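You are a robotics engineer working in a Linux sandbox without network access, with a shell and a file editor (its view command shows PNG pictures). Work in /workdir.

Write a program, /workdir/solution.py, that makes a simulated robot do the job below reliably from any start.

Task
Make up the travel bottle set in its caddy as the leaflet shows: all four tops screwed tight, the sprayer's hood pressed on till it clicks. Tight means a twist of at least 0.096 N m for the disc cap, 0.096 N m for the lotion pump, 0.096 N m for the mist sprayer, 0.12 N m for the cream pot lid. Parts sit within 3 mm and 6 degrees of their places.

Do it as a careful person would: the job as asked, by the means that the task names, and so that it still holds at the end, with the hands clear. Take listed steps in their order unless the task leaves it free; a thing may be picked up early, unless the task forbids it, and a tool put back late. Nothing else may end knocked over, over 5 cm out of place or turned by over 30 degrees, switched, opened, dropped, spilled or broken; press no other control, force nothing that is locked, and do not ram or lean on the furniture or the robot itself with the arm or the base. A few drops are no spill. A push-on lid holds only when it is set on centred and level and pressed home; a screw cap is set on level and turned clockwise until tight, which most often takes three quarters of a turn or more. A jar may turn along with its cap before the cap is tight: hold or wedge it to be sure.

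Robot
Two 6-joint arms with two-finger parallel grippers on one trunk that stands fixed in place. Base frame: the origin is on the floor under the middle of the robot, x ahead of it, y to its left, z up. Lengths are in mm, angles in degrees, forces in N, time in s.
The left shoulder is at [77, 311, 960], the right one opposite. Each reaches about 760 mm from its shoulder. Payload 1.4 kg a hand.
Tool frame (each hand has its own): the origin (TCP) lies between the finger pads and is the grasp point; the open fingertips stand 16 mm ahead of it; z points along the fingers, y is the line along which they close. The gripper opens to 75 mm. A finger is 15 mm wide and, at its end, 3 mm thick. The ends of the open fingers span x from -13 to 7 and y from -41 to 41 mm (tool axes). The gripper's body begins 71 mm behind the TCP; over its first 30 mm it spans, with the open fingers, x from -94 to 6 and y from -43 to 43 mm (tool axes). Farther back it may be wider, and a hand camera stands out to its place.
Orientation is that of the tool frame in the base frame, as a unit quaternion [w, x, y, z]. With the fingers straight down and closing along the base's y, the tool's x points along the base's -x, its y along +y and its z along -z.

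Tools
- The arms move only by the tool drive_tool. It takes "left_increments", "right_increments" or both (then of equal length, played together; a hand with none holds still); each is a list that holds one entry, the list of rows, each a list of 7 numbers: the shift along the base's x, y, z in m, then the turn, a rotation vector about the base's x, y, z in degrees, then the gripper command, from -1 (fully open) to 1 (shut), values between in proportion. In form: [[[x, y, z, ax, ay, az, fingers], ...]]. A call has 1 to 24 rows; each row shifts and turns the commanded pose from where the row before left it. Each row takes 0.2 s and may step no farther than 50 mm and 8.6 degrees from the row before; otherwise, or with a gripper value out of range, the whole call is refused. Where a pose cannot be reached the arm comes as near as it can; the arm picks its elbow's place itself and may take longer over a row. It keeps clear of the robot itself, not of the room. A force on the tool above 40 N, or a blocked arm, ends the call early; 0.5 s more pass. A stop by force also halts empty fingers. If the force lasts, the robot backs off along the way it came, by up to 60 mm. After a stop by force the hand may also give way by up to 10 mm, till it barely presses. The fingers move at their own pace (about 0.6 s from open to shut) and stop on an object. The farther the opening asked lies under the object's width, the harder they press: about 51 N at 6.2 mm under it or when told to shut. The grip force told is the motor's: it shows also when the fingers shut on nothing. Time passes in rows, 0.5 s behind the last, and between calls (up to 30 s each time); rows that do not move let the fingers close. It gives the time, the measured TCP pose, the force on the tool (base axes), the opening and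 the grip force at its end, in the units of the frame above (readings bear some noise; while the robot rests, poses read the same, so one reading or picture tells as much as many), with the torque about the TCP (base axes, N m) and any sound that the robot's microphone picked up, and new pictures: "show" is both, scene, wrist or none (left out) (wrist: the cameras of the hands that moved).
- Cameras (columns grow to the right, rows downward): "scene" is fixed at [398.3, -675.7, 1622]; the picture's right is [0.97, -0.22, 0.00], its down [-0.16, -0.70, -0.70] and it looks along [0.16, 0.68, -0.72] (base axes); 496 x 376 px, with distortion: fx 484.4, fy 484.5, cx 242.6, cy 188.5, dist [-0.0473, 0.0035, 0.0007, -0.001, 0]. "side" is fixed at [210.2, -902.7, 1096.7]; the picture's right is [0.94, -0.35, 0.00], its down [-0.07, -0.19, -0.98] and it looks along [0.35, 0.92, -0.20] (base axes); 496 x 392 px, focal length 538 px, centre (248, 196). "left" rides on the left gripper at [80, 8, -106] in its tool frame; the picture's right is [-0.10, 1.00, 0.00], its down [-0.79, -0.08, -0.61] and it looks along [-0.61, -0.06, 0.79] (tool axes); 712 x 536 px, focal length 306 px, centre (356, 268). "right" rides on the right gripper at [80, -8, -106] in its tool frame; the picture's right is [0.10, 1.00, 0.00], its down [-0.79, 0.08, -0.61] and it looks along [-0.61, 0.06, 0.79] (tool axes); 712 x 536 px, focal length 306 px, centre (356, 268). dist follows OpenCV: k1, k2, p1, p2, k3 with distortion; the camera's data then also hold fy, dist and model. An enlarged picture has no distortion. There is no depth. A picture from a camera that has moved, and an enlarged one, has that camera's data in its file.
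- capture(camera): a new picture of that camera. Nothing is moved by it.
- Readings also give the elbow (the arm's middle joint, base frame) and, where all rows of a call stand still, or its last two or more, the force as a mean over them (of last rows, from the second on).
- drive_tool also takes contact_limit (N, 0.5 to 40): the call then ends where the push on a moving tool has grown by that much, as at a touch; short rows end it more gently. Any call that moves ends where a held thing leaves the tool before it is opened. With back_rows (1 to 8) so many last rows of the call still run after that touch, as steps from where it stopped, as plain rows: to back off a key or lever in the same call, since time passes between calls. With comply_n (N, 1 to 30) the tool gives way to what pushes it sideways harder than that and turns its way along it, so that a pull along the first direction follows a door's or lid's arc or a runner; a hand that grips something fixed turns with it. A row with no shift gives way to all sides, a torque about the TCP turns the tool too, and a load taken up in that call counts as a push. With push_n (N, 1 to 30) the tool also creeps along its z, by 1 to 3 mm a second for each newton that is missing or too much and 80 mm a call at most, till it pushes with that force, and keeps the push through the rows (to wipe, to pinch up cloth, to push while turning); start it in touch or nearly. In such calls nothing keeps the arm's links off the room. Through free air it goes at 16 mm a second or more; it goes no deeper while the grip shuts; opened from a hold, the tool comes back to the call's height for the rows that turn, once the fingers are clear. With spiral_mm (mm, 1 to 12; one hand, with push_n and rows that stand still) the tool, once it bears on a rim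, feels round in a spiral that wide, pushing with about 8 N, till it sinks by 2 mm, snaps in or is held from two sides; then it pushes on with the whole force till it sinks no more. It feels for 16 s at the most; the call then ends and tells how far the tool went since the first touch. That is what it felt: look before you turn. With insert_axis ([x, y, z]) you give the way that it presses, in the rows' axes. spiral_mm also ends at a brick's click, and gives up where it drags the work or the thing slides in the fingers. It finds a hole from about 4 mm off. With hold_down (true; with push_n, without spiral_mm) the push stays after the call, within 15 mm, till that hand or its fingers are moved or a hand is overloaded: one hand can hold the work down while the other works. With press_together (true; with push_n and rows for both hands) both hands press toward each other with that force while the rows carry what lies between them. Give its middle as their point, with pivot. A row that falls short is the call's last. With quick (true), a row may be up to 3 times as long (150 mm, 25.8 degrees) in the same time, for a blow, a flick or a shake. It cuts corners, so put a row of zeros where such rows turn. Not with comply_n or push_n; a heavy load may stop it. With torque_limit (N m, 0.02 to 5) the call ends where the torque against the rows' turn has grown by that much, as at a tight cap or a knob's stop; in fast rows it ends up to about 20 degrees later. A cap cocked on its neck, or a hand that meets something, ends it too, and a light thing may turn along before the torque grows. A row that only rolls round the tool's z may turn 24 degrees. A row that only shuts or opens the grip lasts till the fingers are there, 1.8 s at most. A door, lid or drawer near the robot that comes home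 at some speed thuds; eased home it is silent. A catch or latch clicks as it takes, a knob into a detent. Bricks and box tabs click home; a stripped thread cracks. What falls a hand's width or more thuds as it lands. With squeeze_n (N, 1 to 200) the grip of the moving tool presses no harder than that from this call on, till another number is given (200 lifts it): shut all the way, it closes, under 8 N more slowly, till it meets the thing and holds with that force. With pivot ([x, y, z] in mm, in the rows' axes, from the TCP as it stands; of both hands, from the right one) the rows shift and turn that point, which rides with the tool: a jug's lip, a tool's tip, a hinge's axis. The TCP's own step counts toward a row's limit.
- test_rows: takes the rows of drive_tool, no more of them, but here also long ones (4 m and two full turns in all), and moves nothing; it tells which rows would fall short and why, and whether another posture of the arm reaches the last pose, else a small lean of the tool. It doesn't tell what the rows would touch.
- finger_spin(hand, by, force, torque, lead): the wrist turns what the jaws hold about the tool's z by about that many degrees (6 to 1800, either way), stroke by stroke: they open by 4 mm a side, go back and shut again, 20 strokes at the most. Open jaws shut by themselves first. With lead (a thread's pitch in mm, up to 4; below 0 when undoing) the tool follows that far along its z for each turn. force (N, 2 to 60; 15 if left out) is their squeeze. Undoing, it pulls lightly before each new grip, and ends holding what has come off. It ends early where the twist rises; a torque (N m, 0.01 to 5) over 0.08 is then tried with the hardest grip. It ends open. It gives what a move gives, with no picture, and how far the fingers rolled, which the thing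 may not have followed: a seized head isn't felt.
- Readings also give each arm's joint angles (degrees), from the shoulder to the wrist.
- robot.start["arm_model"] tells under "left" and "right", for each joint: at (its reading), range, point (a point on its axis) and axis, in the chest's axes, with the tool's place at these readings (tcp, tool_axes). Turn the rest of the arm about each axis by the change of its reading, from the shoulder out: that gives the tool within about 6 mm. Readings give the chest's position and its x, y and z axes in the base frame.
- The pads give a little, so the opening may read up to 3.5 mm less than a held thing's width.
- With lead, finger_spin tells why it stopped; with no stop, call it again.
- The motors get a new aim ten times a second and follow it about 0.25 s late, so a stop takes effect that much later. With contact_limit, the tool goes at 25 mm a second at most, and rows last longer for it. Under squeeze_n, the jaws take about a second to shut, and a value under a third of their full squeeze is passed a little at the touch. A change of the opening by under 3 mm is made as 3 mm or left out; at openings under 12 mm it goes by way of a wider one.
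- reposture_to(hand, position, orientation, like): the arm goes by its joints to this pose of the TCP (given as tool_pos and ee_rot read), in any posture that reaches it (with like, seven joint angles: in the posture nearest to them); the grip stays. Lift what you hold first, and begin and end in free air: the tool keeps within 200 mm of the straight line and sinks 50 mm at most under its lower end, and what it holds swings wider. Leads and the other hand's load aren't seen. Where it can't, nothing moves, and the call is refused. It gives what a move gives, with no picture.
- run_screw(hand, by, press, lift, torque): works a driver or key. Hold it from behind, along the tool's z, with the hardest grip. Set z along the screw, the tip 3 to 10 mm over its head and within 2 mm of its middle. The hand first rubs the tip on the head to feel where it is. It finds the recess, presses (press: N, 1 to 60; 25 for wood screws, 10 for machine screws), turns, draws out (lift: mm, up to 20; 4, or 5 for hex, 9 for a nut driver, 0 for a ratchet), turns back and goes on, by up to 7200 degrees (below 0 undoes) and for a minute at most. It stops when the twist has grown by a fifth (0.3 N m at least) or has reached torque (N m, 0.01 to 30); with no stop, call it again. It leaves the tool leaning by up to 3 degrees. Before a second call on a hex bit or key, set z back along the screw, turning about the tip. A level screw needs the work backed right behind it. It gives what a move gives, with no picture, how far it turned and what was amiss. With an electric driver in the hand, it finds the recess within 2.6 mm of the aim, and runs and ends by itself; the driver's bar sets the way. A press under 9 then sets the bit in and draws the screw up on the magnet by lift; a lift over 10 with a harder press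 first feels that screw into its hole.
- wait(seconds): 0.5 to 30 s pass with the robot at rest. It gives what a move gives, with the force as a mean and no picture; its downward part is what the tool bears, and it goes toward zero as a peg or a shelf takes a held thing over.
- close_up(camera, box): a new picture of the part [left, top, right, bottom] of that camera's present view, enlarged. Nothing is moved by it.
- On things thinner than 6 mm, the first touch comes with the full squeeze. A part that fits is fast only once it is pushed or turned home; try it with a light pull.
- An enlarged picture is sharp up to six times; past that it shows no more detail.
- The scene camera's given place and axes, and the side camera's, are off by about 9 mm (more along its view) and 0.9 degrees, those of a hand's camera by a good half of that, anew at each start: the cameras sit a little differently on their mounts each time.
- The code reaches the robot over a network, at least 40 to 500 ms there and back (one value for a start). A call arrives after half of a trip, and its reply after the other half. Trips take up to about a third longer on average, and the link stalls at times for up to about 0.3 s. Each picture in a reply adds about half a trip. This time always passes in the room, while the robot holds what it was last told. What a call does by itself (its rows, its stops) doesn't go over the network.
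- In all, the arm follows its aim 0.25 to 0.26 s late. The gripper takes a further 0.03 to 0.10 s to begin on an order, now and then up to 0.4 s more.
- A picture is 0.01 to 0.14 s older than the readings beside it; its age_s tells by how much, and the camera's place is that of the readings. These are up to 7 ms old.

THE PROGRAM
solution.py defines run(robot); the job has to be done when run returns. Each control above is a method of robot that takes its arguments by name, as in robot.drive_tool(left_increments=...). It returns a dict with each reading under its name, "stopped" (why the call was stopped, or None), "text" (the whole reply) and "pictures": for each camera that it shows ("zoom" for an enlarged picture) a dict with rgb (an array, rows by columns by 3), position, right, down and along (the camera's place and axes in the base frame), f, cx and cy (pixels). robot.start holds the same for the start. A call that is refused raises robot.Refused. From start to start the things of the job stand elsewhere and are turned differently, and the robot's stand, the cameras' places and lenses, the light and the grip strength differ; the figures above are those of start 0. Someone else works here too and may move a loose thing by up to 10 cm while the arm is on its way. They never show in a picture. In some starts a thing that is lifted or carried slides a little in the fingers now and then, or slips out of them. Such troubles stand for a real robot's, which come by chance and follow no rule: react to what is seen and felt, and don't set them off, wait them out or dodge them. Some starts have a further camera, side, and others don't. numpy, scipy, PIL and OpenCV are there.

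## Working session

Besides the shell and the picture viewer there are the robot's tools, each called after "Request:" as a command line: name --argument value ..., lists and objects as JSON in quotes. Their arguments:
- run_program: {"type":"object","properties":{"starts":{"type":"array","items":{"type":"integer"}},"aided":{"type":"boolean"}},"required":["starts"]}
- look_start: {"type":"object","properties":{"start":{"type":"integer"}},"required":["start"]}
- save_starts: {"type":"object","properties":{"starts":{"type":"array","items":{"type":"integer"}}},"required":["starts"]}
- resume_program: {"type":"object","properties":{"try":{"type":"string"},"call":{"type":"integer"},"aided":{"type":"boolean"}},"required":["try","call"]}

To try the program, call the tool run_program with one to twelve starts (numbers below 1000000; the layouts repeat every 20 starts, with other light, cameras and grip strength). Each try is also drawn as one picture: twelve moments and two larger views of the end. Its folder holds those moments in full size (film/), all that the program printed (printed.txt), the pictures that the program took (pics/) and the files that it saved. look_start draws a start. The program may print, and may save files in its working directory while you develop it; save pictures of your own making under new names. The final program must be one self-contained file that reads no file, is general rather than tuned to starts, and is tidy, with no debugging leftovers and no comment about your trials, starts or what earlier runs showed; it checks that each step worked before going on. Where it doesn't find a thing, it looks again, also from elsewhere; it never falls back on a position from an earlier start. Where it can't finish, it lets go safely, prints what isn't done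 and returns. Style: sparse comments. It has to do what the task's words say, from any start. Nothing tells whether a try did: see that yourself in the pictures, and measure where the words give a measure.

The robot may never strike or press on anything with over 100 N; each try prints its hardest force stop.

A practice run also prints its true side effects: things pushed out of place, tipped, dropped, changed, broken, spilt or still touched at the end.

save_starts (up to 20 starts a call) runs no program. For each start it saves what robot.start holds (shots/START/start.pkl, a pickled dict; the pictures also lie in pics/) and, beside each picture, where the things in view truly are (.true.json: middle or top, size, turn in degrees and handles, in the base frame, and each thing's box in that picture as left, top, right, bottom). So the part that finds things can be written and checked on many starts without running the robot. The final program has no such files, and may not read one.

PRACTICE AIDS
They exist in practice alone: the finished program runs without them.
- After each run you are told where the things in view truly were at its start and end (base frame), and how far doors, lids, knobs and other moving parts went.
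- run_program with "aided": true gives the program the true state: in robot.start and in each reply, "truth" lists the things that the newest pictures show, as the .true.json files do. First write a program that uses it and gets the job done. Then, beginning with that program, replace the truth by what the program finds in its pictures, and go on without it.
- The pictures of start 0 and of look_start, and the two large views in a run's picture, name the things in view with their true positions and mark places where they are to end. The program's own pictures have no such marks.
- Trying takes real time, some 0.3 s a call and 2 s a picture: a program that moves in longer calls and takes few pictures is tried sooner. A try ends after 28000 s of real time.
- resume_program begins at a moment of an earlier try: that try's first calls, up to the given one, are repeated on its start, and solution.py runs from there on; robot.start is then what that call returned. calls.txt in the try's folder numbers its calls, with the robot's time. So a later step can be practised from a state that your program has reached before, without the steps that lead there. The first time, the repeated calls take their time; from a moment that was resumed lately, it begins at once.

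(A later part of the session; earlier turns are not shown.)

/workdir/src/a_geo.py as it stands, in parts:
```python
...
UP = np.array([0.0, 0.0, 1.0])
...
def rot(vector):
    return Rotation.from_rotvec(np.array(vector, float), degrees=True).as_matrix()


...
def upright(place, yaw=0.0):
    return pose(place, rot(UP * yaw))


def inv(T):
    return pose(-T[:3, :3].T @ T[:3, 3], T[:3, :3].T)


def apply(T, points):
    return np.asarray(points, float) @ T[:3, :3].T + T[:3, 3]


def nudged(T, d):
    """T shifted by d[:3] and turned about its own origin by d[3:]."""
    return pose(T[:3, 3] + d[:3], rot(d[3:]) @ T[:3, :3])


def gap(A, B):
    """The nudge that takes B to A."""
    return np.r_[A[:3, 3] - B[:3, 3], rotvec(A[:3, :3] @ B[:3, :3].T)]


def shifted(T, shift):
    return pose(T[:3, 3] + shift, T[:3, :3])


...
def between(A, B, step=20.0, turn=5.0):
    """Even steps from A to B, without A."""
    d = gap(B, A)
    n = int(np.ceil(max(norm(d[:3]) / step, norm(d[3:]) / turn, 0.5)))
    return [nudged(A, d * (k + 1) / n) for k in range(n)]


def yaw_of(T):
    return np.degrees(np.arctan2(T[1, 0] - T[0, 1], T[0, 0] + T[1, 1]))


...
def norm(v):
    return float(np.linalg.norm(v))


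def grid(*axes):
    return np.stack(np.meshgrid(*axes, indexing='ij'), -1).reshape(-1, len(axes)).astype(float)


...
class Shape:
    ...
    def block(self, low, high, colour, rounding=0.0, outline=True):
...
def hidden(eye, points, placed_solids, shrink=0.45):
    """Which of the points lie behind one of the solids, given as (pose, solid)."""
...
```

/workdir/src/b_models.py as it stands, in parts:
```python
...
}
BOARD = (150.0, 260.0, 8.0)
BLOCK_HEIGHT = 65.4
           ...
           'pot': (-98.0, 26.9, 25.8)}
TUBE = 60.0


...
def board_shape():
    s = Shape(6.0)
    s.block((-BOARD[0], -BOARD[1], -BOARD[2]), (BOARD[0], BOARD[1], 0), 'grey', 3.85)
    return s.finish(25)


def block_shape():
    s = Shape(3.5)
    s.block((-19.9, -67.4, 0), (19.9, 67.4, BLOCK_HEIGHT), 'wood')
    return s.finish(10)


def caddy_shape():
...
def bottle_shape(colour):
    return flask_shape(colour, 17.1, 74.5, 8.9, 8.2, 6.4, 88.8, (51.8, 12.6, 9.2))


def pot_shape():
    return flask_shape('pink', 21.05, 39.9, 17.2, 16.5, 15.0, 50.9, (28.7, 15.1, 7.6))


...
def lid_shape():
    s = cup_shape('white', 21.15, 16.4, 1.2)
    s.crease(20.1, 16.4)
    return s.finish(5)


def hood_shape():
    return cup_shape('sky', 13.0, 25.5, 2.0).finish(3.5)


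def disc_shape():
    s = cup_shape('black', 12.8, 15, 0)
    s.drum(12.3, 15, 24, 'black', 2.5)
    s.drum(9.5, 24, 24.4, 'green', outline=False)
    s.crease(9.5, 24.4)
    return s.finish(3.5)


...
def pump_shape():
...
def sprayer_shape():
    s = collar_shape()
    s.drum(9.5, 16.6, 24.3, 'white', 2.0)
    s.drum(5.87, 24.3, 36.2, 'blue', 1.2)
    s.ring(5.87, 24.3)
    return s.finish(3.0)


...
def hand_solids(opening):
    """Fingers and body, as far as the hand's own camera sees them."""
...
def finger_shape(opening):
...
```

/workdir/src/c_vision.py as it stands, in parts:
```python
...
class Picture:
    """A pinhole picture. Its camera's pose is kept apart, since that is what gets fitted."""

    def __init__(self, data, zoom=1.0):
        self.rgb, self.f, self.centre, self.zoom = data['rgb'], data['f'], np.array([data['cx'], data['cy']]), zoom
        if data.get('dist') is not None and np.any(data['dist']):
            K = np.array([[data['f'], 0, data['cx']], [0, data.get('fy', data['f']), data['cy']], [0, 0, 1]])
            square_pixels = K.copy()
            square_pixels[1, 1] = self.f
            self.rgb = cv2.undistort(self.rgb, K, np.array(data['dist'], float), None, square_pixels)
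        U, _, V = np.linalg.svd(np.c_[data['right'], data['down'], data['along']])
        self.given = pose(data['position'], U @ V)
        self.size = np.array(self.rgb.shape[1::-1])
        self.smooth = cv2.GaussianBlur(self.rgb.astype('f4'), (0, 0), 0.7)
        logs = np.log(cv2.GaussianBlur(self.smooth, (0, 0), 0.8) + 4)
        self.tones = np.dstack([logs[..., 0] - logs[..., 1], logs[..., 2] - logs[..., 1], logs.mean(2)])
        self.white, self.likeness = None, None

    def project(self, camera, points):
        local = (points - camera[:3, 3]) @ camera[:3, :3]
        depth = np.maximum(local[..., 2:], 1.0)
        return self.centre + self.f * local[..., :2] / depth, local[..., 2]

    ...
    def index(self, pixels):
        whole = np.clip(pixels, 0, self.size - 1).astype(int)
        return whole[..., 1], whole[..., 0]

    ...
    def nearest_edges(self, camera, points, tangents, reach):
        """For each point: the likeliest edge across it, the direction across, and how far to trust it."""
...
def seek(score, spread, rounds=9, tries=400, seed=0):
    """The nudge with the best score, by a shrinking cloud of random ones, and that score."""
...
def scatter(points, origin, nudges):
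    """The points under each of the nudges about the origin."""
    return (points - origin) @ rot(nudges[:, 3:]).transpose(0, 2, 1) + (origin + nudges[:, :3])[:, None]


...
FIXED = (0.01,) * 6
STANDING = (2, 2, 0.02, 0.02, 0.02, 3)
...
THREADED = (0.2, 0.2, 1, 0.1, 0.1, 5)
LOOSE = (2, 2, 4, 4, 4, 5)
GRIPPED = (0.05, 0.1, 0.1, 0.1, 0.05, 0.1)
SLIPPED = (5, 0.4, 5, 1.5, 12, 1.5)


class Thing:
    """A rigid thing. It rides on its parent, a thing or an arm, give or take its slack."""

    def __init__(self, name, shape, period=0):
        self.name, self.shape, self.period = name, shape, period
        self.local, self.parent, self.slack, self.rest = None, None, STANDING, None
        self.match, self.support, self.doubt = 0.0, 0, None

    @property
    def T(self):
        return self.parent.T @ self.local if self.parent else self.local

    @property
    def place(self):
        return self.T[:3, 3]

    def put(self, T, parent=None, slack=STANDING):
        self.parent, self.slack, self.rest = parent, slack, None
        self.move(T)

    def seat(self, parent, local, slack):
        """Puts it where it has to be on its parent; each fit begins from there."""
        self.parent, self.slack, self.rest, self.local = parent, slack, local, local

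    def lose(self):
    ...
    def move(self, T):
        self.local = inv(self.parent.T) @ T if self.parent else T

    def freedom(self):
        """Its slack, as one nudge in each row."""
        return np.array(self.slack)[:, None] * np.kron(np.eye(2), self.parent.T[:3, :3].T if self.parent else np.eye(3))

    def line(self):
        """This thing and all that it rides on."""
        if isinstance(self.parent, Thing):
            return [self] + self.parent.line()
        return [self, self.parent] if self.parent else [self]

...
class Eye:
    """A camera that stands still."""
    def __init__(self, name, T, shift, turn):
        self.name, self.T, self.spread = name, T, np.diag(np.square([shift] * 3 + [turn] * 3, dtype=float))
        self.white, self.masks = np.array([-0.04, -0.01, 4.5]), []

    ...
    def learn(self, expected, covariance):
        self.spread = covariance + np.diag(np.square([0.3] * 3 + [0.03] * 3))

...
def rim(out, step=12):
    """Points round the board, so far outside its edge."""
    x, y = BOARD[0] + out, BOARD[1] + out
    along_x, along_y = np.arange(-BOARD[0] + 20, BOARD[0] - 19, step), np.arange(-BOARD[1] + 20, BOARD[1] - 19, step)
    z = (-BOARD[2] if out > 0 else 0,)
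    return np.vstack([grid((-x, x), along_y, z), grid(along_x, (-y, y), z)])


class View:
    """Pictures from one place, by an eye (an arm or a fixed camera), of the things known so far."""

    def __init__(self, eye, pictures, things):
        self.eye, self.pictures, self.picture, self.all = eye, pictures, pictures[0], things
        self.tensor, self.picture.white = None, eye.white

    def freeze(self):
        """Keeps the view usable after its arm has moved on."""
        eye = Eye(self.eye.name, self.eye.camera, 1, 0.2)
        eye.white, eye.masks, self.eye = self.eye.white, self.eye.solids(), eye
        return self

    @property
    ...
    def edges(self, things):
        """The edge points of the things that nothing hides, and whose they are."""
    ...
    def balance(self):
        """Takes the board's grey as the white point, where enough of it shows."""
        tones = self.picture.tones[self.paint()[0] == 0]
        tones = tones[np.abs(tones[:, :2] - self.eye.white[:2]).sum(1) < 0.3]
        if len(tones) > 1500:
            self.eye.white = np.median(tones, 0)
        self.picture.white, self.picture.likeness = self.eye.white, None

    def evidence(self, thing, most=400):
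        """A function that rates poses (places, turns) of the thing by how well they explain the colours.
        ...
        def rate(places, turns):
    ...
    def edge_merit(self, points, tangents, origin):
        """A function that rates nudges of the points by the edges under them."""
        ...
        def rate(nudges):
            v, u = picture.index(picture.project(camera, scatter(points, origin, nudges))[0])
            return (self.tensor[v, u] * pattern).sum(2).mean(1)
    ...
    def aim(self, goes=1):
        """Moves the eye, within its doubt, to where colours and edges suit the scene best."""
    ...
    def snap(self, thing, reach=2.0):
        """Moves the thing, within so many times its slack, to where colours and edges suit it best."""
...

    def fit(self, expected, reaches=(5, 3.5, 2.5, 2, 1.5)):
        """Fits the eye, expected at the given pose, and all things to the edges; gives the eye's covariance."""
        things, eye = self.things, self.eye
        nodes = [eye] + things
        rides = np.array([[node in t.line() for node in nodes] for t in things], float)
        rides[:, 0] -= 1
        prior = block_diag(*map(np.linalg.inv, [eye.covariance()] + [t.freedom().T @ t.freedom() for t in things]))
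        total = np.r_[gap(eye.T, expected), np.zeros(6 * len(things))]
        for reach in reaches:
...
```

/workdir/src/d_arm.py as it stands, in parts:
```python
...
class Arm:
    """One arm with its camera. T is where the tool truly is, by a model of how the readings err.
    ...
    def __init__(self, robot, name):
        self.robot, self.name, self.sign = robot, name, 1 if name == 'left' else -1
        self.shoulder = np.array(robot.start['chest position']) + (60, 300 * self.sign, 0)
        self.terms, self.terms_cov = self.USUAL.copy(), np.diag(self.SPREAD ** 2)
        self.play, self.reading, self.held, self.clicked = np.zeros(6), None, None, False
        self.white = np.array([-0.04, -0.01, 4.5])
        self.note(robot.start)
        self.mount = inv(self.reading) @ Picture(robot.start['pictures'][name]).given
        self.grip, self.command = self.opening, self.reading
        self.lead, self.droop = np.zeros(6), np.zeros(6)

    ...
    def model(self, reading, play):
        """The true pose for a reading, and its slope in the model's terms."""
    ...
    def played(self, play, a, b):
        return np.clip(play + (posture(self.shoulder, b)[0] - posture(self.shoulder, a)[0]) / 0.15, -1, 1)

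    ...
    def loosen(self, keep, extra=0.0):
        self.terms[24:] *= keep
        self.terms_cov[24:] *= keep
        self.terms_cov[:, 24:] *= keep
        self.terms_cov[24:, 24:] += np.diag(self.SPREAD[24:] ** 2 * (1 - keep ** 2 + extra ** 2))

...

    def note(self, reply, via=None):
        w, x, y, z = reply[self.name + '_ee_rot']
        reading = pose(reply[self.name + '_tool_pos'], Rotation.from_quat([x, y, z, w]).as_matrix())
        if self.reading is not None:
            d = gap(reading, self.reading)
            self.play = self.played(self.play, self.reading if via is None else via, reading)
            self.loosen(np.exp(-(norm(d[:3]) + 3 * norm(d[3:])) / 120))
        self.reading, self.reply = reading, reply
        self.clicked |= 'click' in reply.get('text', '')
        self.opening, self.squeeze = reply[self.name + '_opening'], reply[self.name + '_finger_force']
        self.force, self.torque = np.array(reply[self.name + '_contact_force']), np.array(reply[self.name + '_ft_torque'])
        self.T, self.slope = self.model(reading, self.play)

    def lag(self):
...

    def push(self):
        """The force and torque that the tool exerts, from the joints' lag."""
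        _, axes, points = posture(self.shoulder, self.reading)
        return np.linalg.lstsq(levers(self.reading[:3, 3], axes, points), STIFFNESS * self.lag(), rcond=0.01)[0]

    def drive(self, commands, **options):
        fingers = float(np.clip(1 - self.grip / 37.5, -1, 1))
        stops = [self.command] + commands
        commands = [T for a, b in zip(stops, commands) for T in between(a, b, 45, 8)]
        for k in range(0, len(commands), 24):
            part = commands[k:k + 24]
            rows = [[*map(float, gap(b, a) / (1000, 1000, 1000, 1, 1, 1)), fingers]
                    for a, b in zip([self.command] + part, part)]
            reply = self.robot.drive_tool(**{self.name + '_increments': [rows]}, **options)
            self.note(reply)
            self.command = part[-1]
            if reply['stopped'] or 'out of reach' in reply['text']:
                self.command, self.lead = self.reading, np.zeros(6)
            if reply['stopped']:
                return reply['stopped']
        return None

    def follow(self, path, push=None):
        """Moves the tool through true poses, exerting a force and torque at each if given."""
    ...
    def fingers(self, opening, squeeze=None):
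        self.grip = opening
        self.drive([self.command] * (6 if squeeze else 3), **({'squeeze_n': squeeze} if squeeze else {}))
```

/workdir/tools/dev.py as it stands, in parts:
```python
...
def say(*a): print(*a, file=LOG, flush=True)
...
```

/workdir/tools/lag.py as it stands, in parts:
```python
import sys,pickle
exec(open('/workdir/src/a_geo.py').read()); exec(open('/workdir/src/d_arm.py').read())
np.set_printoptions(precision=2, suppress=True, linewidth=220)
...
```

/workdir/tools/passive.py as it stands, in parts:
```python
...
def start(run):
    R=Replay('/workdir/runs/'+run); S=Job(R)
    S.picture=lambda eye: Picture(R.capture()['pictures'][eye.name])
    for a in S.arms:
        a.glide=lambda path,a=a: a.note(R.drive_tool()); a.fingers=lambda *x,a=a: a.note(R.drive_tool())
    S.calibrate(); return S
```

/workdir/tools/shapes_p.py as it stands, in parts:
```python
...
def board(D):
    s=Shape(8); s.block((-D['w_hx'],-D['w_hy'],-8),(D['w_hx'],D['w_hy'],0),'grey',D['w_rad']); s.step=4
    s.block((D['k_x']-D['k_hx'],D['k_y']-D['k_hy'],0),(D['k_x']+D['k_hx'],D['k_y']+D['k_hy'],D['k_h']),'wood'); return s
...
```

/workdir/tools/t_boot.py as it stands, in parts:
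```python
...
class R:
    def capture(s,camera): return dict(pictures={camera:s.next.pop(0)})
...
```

```bash
cd /workdir && rm -rf /tmp/src_v2 && cp -r src /tmp/src_v2 && python - <<'E'
import re
p='src/c_vision.py'; s=open(p).read()
def rep(a,b,n=1):
    global s
    assert s.count(a)>=1,a
    s=s.replace(a,b)
rep("""    def __init__(self, data, zoom=1.0):
        self.rgb, self.f, self.centre, self.zoom = data['rgb'], data['f'], np.array([data['cx'], data['cy']]), zoom
""","""    def __init__(self, data):
        self.rgb, self.f, self.centre = data['rgb'], data['f'], np.array([data['cx'], data['cy']])
""")
rep("""LOOSE = (2, 2, 4, 4, 4, 5)
GRIPPED = (0.05, 0.1, 0.1, 0.1, 0.05, 0.1)
SLIPPED = (5, 0.4, 5, 1.5, 12, 1.5)
""","""PERCHED = (0.4, 0.4, 1.5, 1, 1, 1)
GRIPPED = (0.4, 0.15, 0.4, 0.2, 0.5, 0.2)
SLIPPED = (5, 0.4, 5, 1, 12, 1)
""")
rep("""        self.match, self.support, self.doubt = 0.0, 0, None
""","""        self.match, self.support, self.depth = 0.0, 0, 0.0
""")
rep('''    """A rigid thing. It rides on its parent, a thing or an arm, give or take its slack."""
''','''    """A rigid thing. It rides on its parent, a thing or an arm, give or take its slack.

    Its depth is how far it is sunk into its parent. The last picture showed as many of its edge
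    points as its support says, and its match is the share of them that lay on an edge.
    """
''')
rep("""    def put(self, T, parent=None, slack=STANDING):
        self.parent, self.slack, self.rest = parent, slack, None
        self.move(T)

    def seat(self, parent, local, slack):
        \"\"\"Puts it where it has to be on its parent; each fit begins from there.\"\"\"
        self.parent, self.slack, self.rest, self.local = parent, slack, local, local
""","""    def put(self, T, parent=None, slack=STANDING, depth=0.0):
        self.parent, self.slack, self.rest, self.depth = parent, slack, None, depth
        self.move(T)

    def seat(self, parent, local, slack):
        \"\"\"Puts it where it has to be on its parent; each fit begins from there.\"\"\"
        self.parent, self.slack, self.rest, self.local = parent, slack, local, local
""")
rep('''    """Pictures from one place, by an eye (an arm or a fixed camera), of the things known so far."""

    def __init__(self, eye, pictures, things):
        self.eye, self.pictures, self.picture, self.all = eye, pictures, pictures[0], things
''','''    """A picture by an eye (an arm or a still camera) of the things known so far."""

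    def __init__(self, eye, picture, things):
        self.eye, self.picture, self.all = eye, picture, things
''')
i=s.index("    def fit(self, expected, reaches")
s=s[:i]+'''    def fit(self, expected, loose, reaches=(5, 3.5, 2.5, 2, 1.5)):
        """Fits the eye, expected at the given pose, and all things to the edges; gives the eye's covariance.

        Things that were left alone keep closer to their last places than the loose ones.
        """
        things, eye, picture = self.things, self.eye, self.picture
        nodes = [eye] + things
        rides = np.array([[node in t.line() for node in nodes] for t in things], float)
        rides[:, 0] -= 1
        roots = [t.freedom() * (1 if t in loose or t.rest is not None else 0.25) for t in things]
        prior = block_diag(*map(np.linalg.inv, [eye.covariance()] + [root.T @ root for root in roots]))
        total = np.r_[gap(eye.T, expected), np.zeros(6 * len(things))]
        for thing in things:
            thing.support, thing.match = 0, 0.0
        for reach in reaches:
            P, tangents, weights, owner = self.edges(things)
            if not len(P):
                return eye.covariance()
            camera, origins = eye.camera, np.array([node.T[:3, 3] for node in nodes])
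            pixels, depth = picture.project(camera, P)
            target, across, trust = picture.nearest_edges(camera, P, tangents, reach)
            depthwise = -(across * (pixels - picture.centre)).sum(1) / picture.f
            slope = (np.c_[across, depthwise] * (picture.f / depth)[:, None]) @ camera[:3, :3].T
            lever = np.radians(np.cross(P[:, None] - origins, slope[:, None]))
            J = (np.concatenate([slope[:, None] + 0 * lever, lever], 2) * rides[owner][:, :, None]).reshape(len(P), -1)
            miss, step = ((pixels - target) * across).sum(1), np.zeros(len(prior))
            trust *= weights / (0.6 + (0.25 * picture.f / depth) ** 2) * (1.5 / reach) ** 2
            for _ in range(4):
                w = trust / (1 + ((miss + J @ step) * 3.5 / reach) ** 2)
                H = prior + J.T @ (J * w[:, None])
                step = -np.linalg.solve(H, J.T @ (w * miss) + prior @ total)
            total += step
            poses = [nudged(t.T, step[6 * k + 6:6 * k + 12]) for k, t in enumerate(things)]
            for thing, local in zip(things, [inv(t.parent.T) @ T if t.parent else T for t, T in zip(things, poses)]):
                thing.local = local
            eye.T = nudged(eye.T, step[:6])
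        close = (np.abs(miss + J @ step) < 0.65 * reach) & (trust > 0)
        for k, thing in enumerate(things):
            thing.support = int((owner == k).sum())
            thing.match = close[owner == k].sum() / max(thing.support, 1)
        return np.linalg.inv(H)[:6, :6]

    def match(self):
        """How well the last fit suited all that the eye does not carry."""
        still = [t for t in self.things if self.eye not in t.line()]
        return (sum(t.match * t.support for t in still) + 14) / (sum(t.support for t in still) + 20)

    def state(self):
        return self.eye.T, [(t.local, t.match, t.support) for t in self.all]

    def restore(self, state):
        self.eye.T = state[0]
        for thing, was in zip(self.all, state[1]):
            thing.local, thing.match, thing.support = was
'''
open(p,'w').write(s)

p='src/d_arm.py'; s=open(p).read()
rep("""        self.play, self.reading, self.held, self.clicked = np.zeros(6), None, None, False
""","""        self.play, self.reading, self.held, self.heard = np.zeros(6), None, None, ''
""")
rep("""        self.mount = inv(self.reading) @ Picture(robot.start['pictures'][name]).given
""","""        self.mount = self.given_mount = inv(self.reading) @ Picture(robot.start['pictures'][name]).given
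""")
rep("""    def note(self, reply, via=None):""","""    def note(self, reply):""")
rep("""self.played(self.play, self.reading if via is None else via, reading)""","""self.played(self.play, self.reading, reading)""")
rep("""        self.reading, self.reply = reading, reply
        self.clicked |= 'click' in reply.get('text', '')
        self.opening, self.squeeze = reply[self.name + '_opening'], reply[self.name + '_finger_force']
        self.force, self.torque = np.array(reply[self.name + '_contact_force']), np.array(reply[self.name + '_ft_torque'])
        self.T, self.slope = self.model(reading, self.play)
""","""        self.reading, self.opening = reading, reply[self.name + '_opening']
        self.twist, self.heard = reply[self.name + '_ft_torque'][2], str(reply.get('heard') or '')
        self.T, self.slope = self.model(reading, self.play)

    def picture(self):
        \"\"\"A picture by the hand's camera, once the arm has come to rest.\"\"\"
        for _ in range(4):
            picture = Picture(self.robot.capture(camera=self.name)['pictures'][self.name])
            d = gap(picture.given, self.reading @ self.given_mount)
            if norm(d[:3]) < 1.2 and norm(d[3:]) < 0.3:
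                break
            self.note(self.robot.wait(seconds=0.5))
        return picture
""")
i,j=s.index("    def push(self):"),s.index("    def drive(self")
s=s[:i]+s[j:]
rep("""        commands = [T for a, b in zip(stops, commands) for T in between(a, b, 45, 8)]
""","""        commands = [T for a, b in zip(stops, commands) for T in between(a, b, 45, 8)] + commands[-1:] * 2
""")
rep("""        self.drive([self.command] * (6 if squeeze else 3), **({'squeeze_n': squeeze} if squeeze else {}))""",
"""        self.drive([self.command] * (4 if squeeze else 1), **({'squeeze_n': squeeze} if squeeze else {}))

    def relax(self):
        \"\"\"Takes the load off what the hand touches.\"\"\"
        self.follow([self.T])""")
open(p,'w').write(s)
E
cat > src/e_scene.py <<'E'


# ---------------------------------------------------------------- finding things

class Scene:
    """The robot and what it knows of the things."""

    def __init__(self, robot):
        self.robot = robot
        self.left, self.right = self.arms = Arm(robot, 'left'), Arm(robot, 'right')
        self.things = [
            Thing('board', board_shape(), 180), Thing('caddy', caddy_shape(), 360), Thing('block', block_shape(), 180),
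            *(Thing(colour, bottle_shape(colour), 90) for colour in ('green', 'orange', 'blue')),
            Thing('pot', pot_shape(), 90), Thing('disc', disc_shape()),
            Thing('lid', lid_shape()), Thing('hood', hood_shape()),
            Thing('sprayer', sprayer_shape()), Thing('pump', pump_shape(), 360)]
        self.named = {t.name: t for t in self.things}
        self.board, self.caddy, self.block = self.things[:3]

    def look(self, arm, *things):
        """Takes a picture and fits the scene to it. The things named may have shifted a little."""
        view, expected = View(arm, arm.picture(), self.things), arm.T
        for thing in self.things:
            if thing.rest is not None:
                thing.local = thing.rest
        before, doubt = view.state(), arm.terms_cov.copy()
        for again in (False, True):
            view.balance()
            spread = np.sqrt(np.diag(arm.covariance()))
            if spread[:3].max() > 1.3 or spread[3:].max() > 0.35:
                view.aim(3 if spread[:3].max() > 10 or again else 1)
                view.balance()
            covariance = view.fit(expected, things)
            for thing in things:
                if thing.support > 40 and thing.match < 0.7:
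                    fitted, least = view.state(), max(thing.match + 0.1, 0.68)
                    view.snap(thing)
                    other = view.fit(expected, things)
                    if thing.match > least:
                        covariance = other
                    else:
                        view.restore(fitted)
            if view.match() > (0.65 if again else 0.55):
                for thing, (local, _, _) in zip(self.things, before[1]):
                    if thing.match < 0.5:
                        thing.local = local
                arm.learn(expected, covariance)
                return view
            say('      poor look %.2f' % view.match())
            if not again:
                ratings = view.state()[1]
                arm.loosen(1.0, 6)
            view.restore((expected, [(was[0], *rating[1:]) for was, rating in zip(before[1], ratings)]))
        arm.terms_cov = doubt
        return view

    def find_board(self):
        """Finds the grey board on the wooden table in the overhead picture. Gives whether it was found."""
        picture = Picture(self.robot.capture(camera='scene')['pictures']['scene'])
        hue = cv2.GaussianBlur(picture.tones[..., :2], (0, 0), 1.5) - WHITE[:2]
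        grey = np.exp(-(hue ** 2).sum(2) / 0.04) - np.exp(-((hue - (0.27, -0.45)) ** 2).sum(2) / 0.08)

        def score(draws, out):
            nudges = np.c_[draws[:, :3], 0 * draws[:, :2], draws[:, 3]]
            total = 0
            for side in (-1, 1):
                pixels = picture.project(picture.given, scatter(rim(side * out, 30), np.zeros(3), nudges))[0]
                total = total - side * (grey[picture.index(pixels)] * picture.inside(pixels)).mean(1) / 2
            return total
        places = grid(range(380, 780, 20), range(-400, 401, 20), range(660, 860, 40), range(-40, 41, 5))
        best = places[np.concatenate([score(part, 20) for part in np.array_split(places, 20)]).argmax()]
        best = best + seek(lambda d: score(best + d, 12) + score(best + d, 5), (15, 15, 25, 3))[0]
        say('board', best, score(best[None], 10))
        if score(best[None], 10)[0] < 0.35:
            return False
        self.board.put(upright(best[:3], best[3]), None, FIXED)
        return True

    def ground(self, places):
        """The height of the board, or of the table beside it, under the places."""
        on = (np.abs(apply(inv(self.board.T), places)[..., :2]) < BOARD[:2]).all(-1)
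        return self.board.place[2] - BOARD[2] * ~on

    def search(self, views, thing):
        """Searches the views for the thing, standing anywhere. Gives whether it was found."""
        if thing.name in TUBED:
            places = apply(self.block.T, grid((0,), range(-60, 61, 2), (BLOCK_HEIGHT,)))
        else:
            step = 10 if thing in (self.caddy, self.block) else 6
            places = apply(self.board.T, grid(range(-190, 191, step), range(-330, 331, step), (0,)))
            places[:, 2] = self.ground(places)
        for other in self.things[3:]:
            if other is not thing and other.known:
                places = places[np.linalg.norm(places - other.place, axis=1) > 20]
        reach = {'caddy': 60, 'block': 60, 'pump': 0}.get(thing.name, thing.period / 2)
        yaws = yaw_of(self.board.T) + (np.arange(-reach, reach, 10 if reach == 60 else 30) if reach else np.zeros(1))
        rates, best = [view.evidence(thing, 200) for view in views], (-1, None)
        for yaw in yaws:
            turns = np.tile(rot(UP * yaw), (len(places), 1, 1))
            gain = sum(rate(places, turns)[0] for rate in rates)
            if gain.max() > best[0]:
                best = gain.max(), upright(places[gain.argmax()], yaw)
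        say('   search', thing.name, '%.2f' % best[0], apply(inv(self.board.T), best[1][:3, 3]) + (575, 25, 0))
        if best[0] < 0.4:
            return False
        thing.put(best[1], *((self.block, STANDING, TUBE) if thing.name in TUBED else ()))
        clearest = views[np.argmax([rate(best[1][None, :3, 3], best[1][None, :3, :3])[0][0] for rate in rates])]
        clearest.snap(thing, 2.5)
        return True

    def find_nozzle(self, views):
        """Turns the pump about its axis to where it suits the views best."""
        pump = self.named['pump']
        T, rates, scores = pump.T, [view.evidence(pump, 2000) for view in views], []
        for yaw in range(0, 360, 8):
            pump.move(T @ upright((0, 0, 0), yaw))
            score = sum(rate(pump.place[None], pump.T[None, :3, :3])[0, 0] for rate in rates)
            for view in views:
                P, tangents, _, _ = view.edges([pump])
                if len(P):
                    score += view.edge_merit(P, tangents, pump.place)(np.zeros((1, 6)))[0] * len(P) / 20
            scores.append((score, pump.T))
        pump.move(max(scores, key=first)[1])

    def find_mount(self, arm):
        """Finds where the camera sits on the hand, from the outline of the fingers. Gives whether they were seen."""
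        eye = Eye(arm.name, arm.mount, 6, 0.35)
        for opening in (75, 0):
            arm.fingers(opening)
            picture, expected = Picture(self.robot.capture(camera=arm.name)['pictures'][arm.name]), eye.T
            if opening:
                P = grid((6,), range(-75, 76, 2), range(-45, 40, 2))
                hand = [(np.eye(4), solid) for solid in hand_solids(opening)]
                inside, near = (hidden(eye.T[:3, 3], P, hand, margin) for margin in (-0.1, -9))
                P, sides = P[near], np.where(inside[near], 1 / inside.sum(), -1 / (near & ~inside).sum())
                dark = -np.clip(picture.tones[..., 2], 3.9, 4.6)

                def score(shifts):
                    return dark[picture.index(picture.project(eye.T, P - shifts[:, None])[0])] @ sides
                eye.T = shifted(eye.T, seek(score, (7, 7, 7))[0])
            fingers = Thing('fingers', finger_shape(opening))
            fingers.put(np.eye(4), None, FIXED)
            eye.learn(expected, View(eye, picture, [fingers]).fit(expected, [fingers], (7, 5, 4, 3, 2, 2)))
            say('fingers', arm.name, opening, '%.2f' % fingers.match, eye.T[:3, 3])
            if fingers.match < 0.7:
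                return False
        arm.mount, arm.given_mount = eye.T, inv(arm.reading) @ picture.given
        return True
E
python - <<'E'
p='/workdir/src/b_models.py'; s=open(p).read()
s=s.replace("TUBE = 60.0\n","TUBE, TUBED = 60.0, ('pump', 'sprayer')\n").replace("BOARD = (150.0","WHITE = np.array([-0.04, -0.01, 4.5])  # the board's usual tones\nBOARD = (150.0")
open(p,'w').write(s)
p='/workdir/src/c_vision.py'; s=open(p).read(); s=s.replace("np.array([-0.04, -0.01, 4.5]), []","WHITE, []"); open(p,'w').write(s)
p='/workdir/src/d_arm.py'; s=open(p).read(); s=s.replace("np.array([-0.04, -0.01, 4.5])","WHITE"); open(p,'w').write(s)
E
grep -n "WHITE" src/*.py
```

```text
src/b_models.py:14:WHITE = np.array([-0.04, -0.01, 4.5])  # the board's usual tones
src/c_vision.py:176:        self.white, self.masks = WHITE, []
src/d_arm.py:64:        self.white = WHITE
src/e_scene.py:60:        hue = cv2.GaussianBlur(picture.tones[..., :2], (0, 0), 1.5) - WHITE[:2]
```

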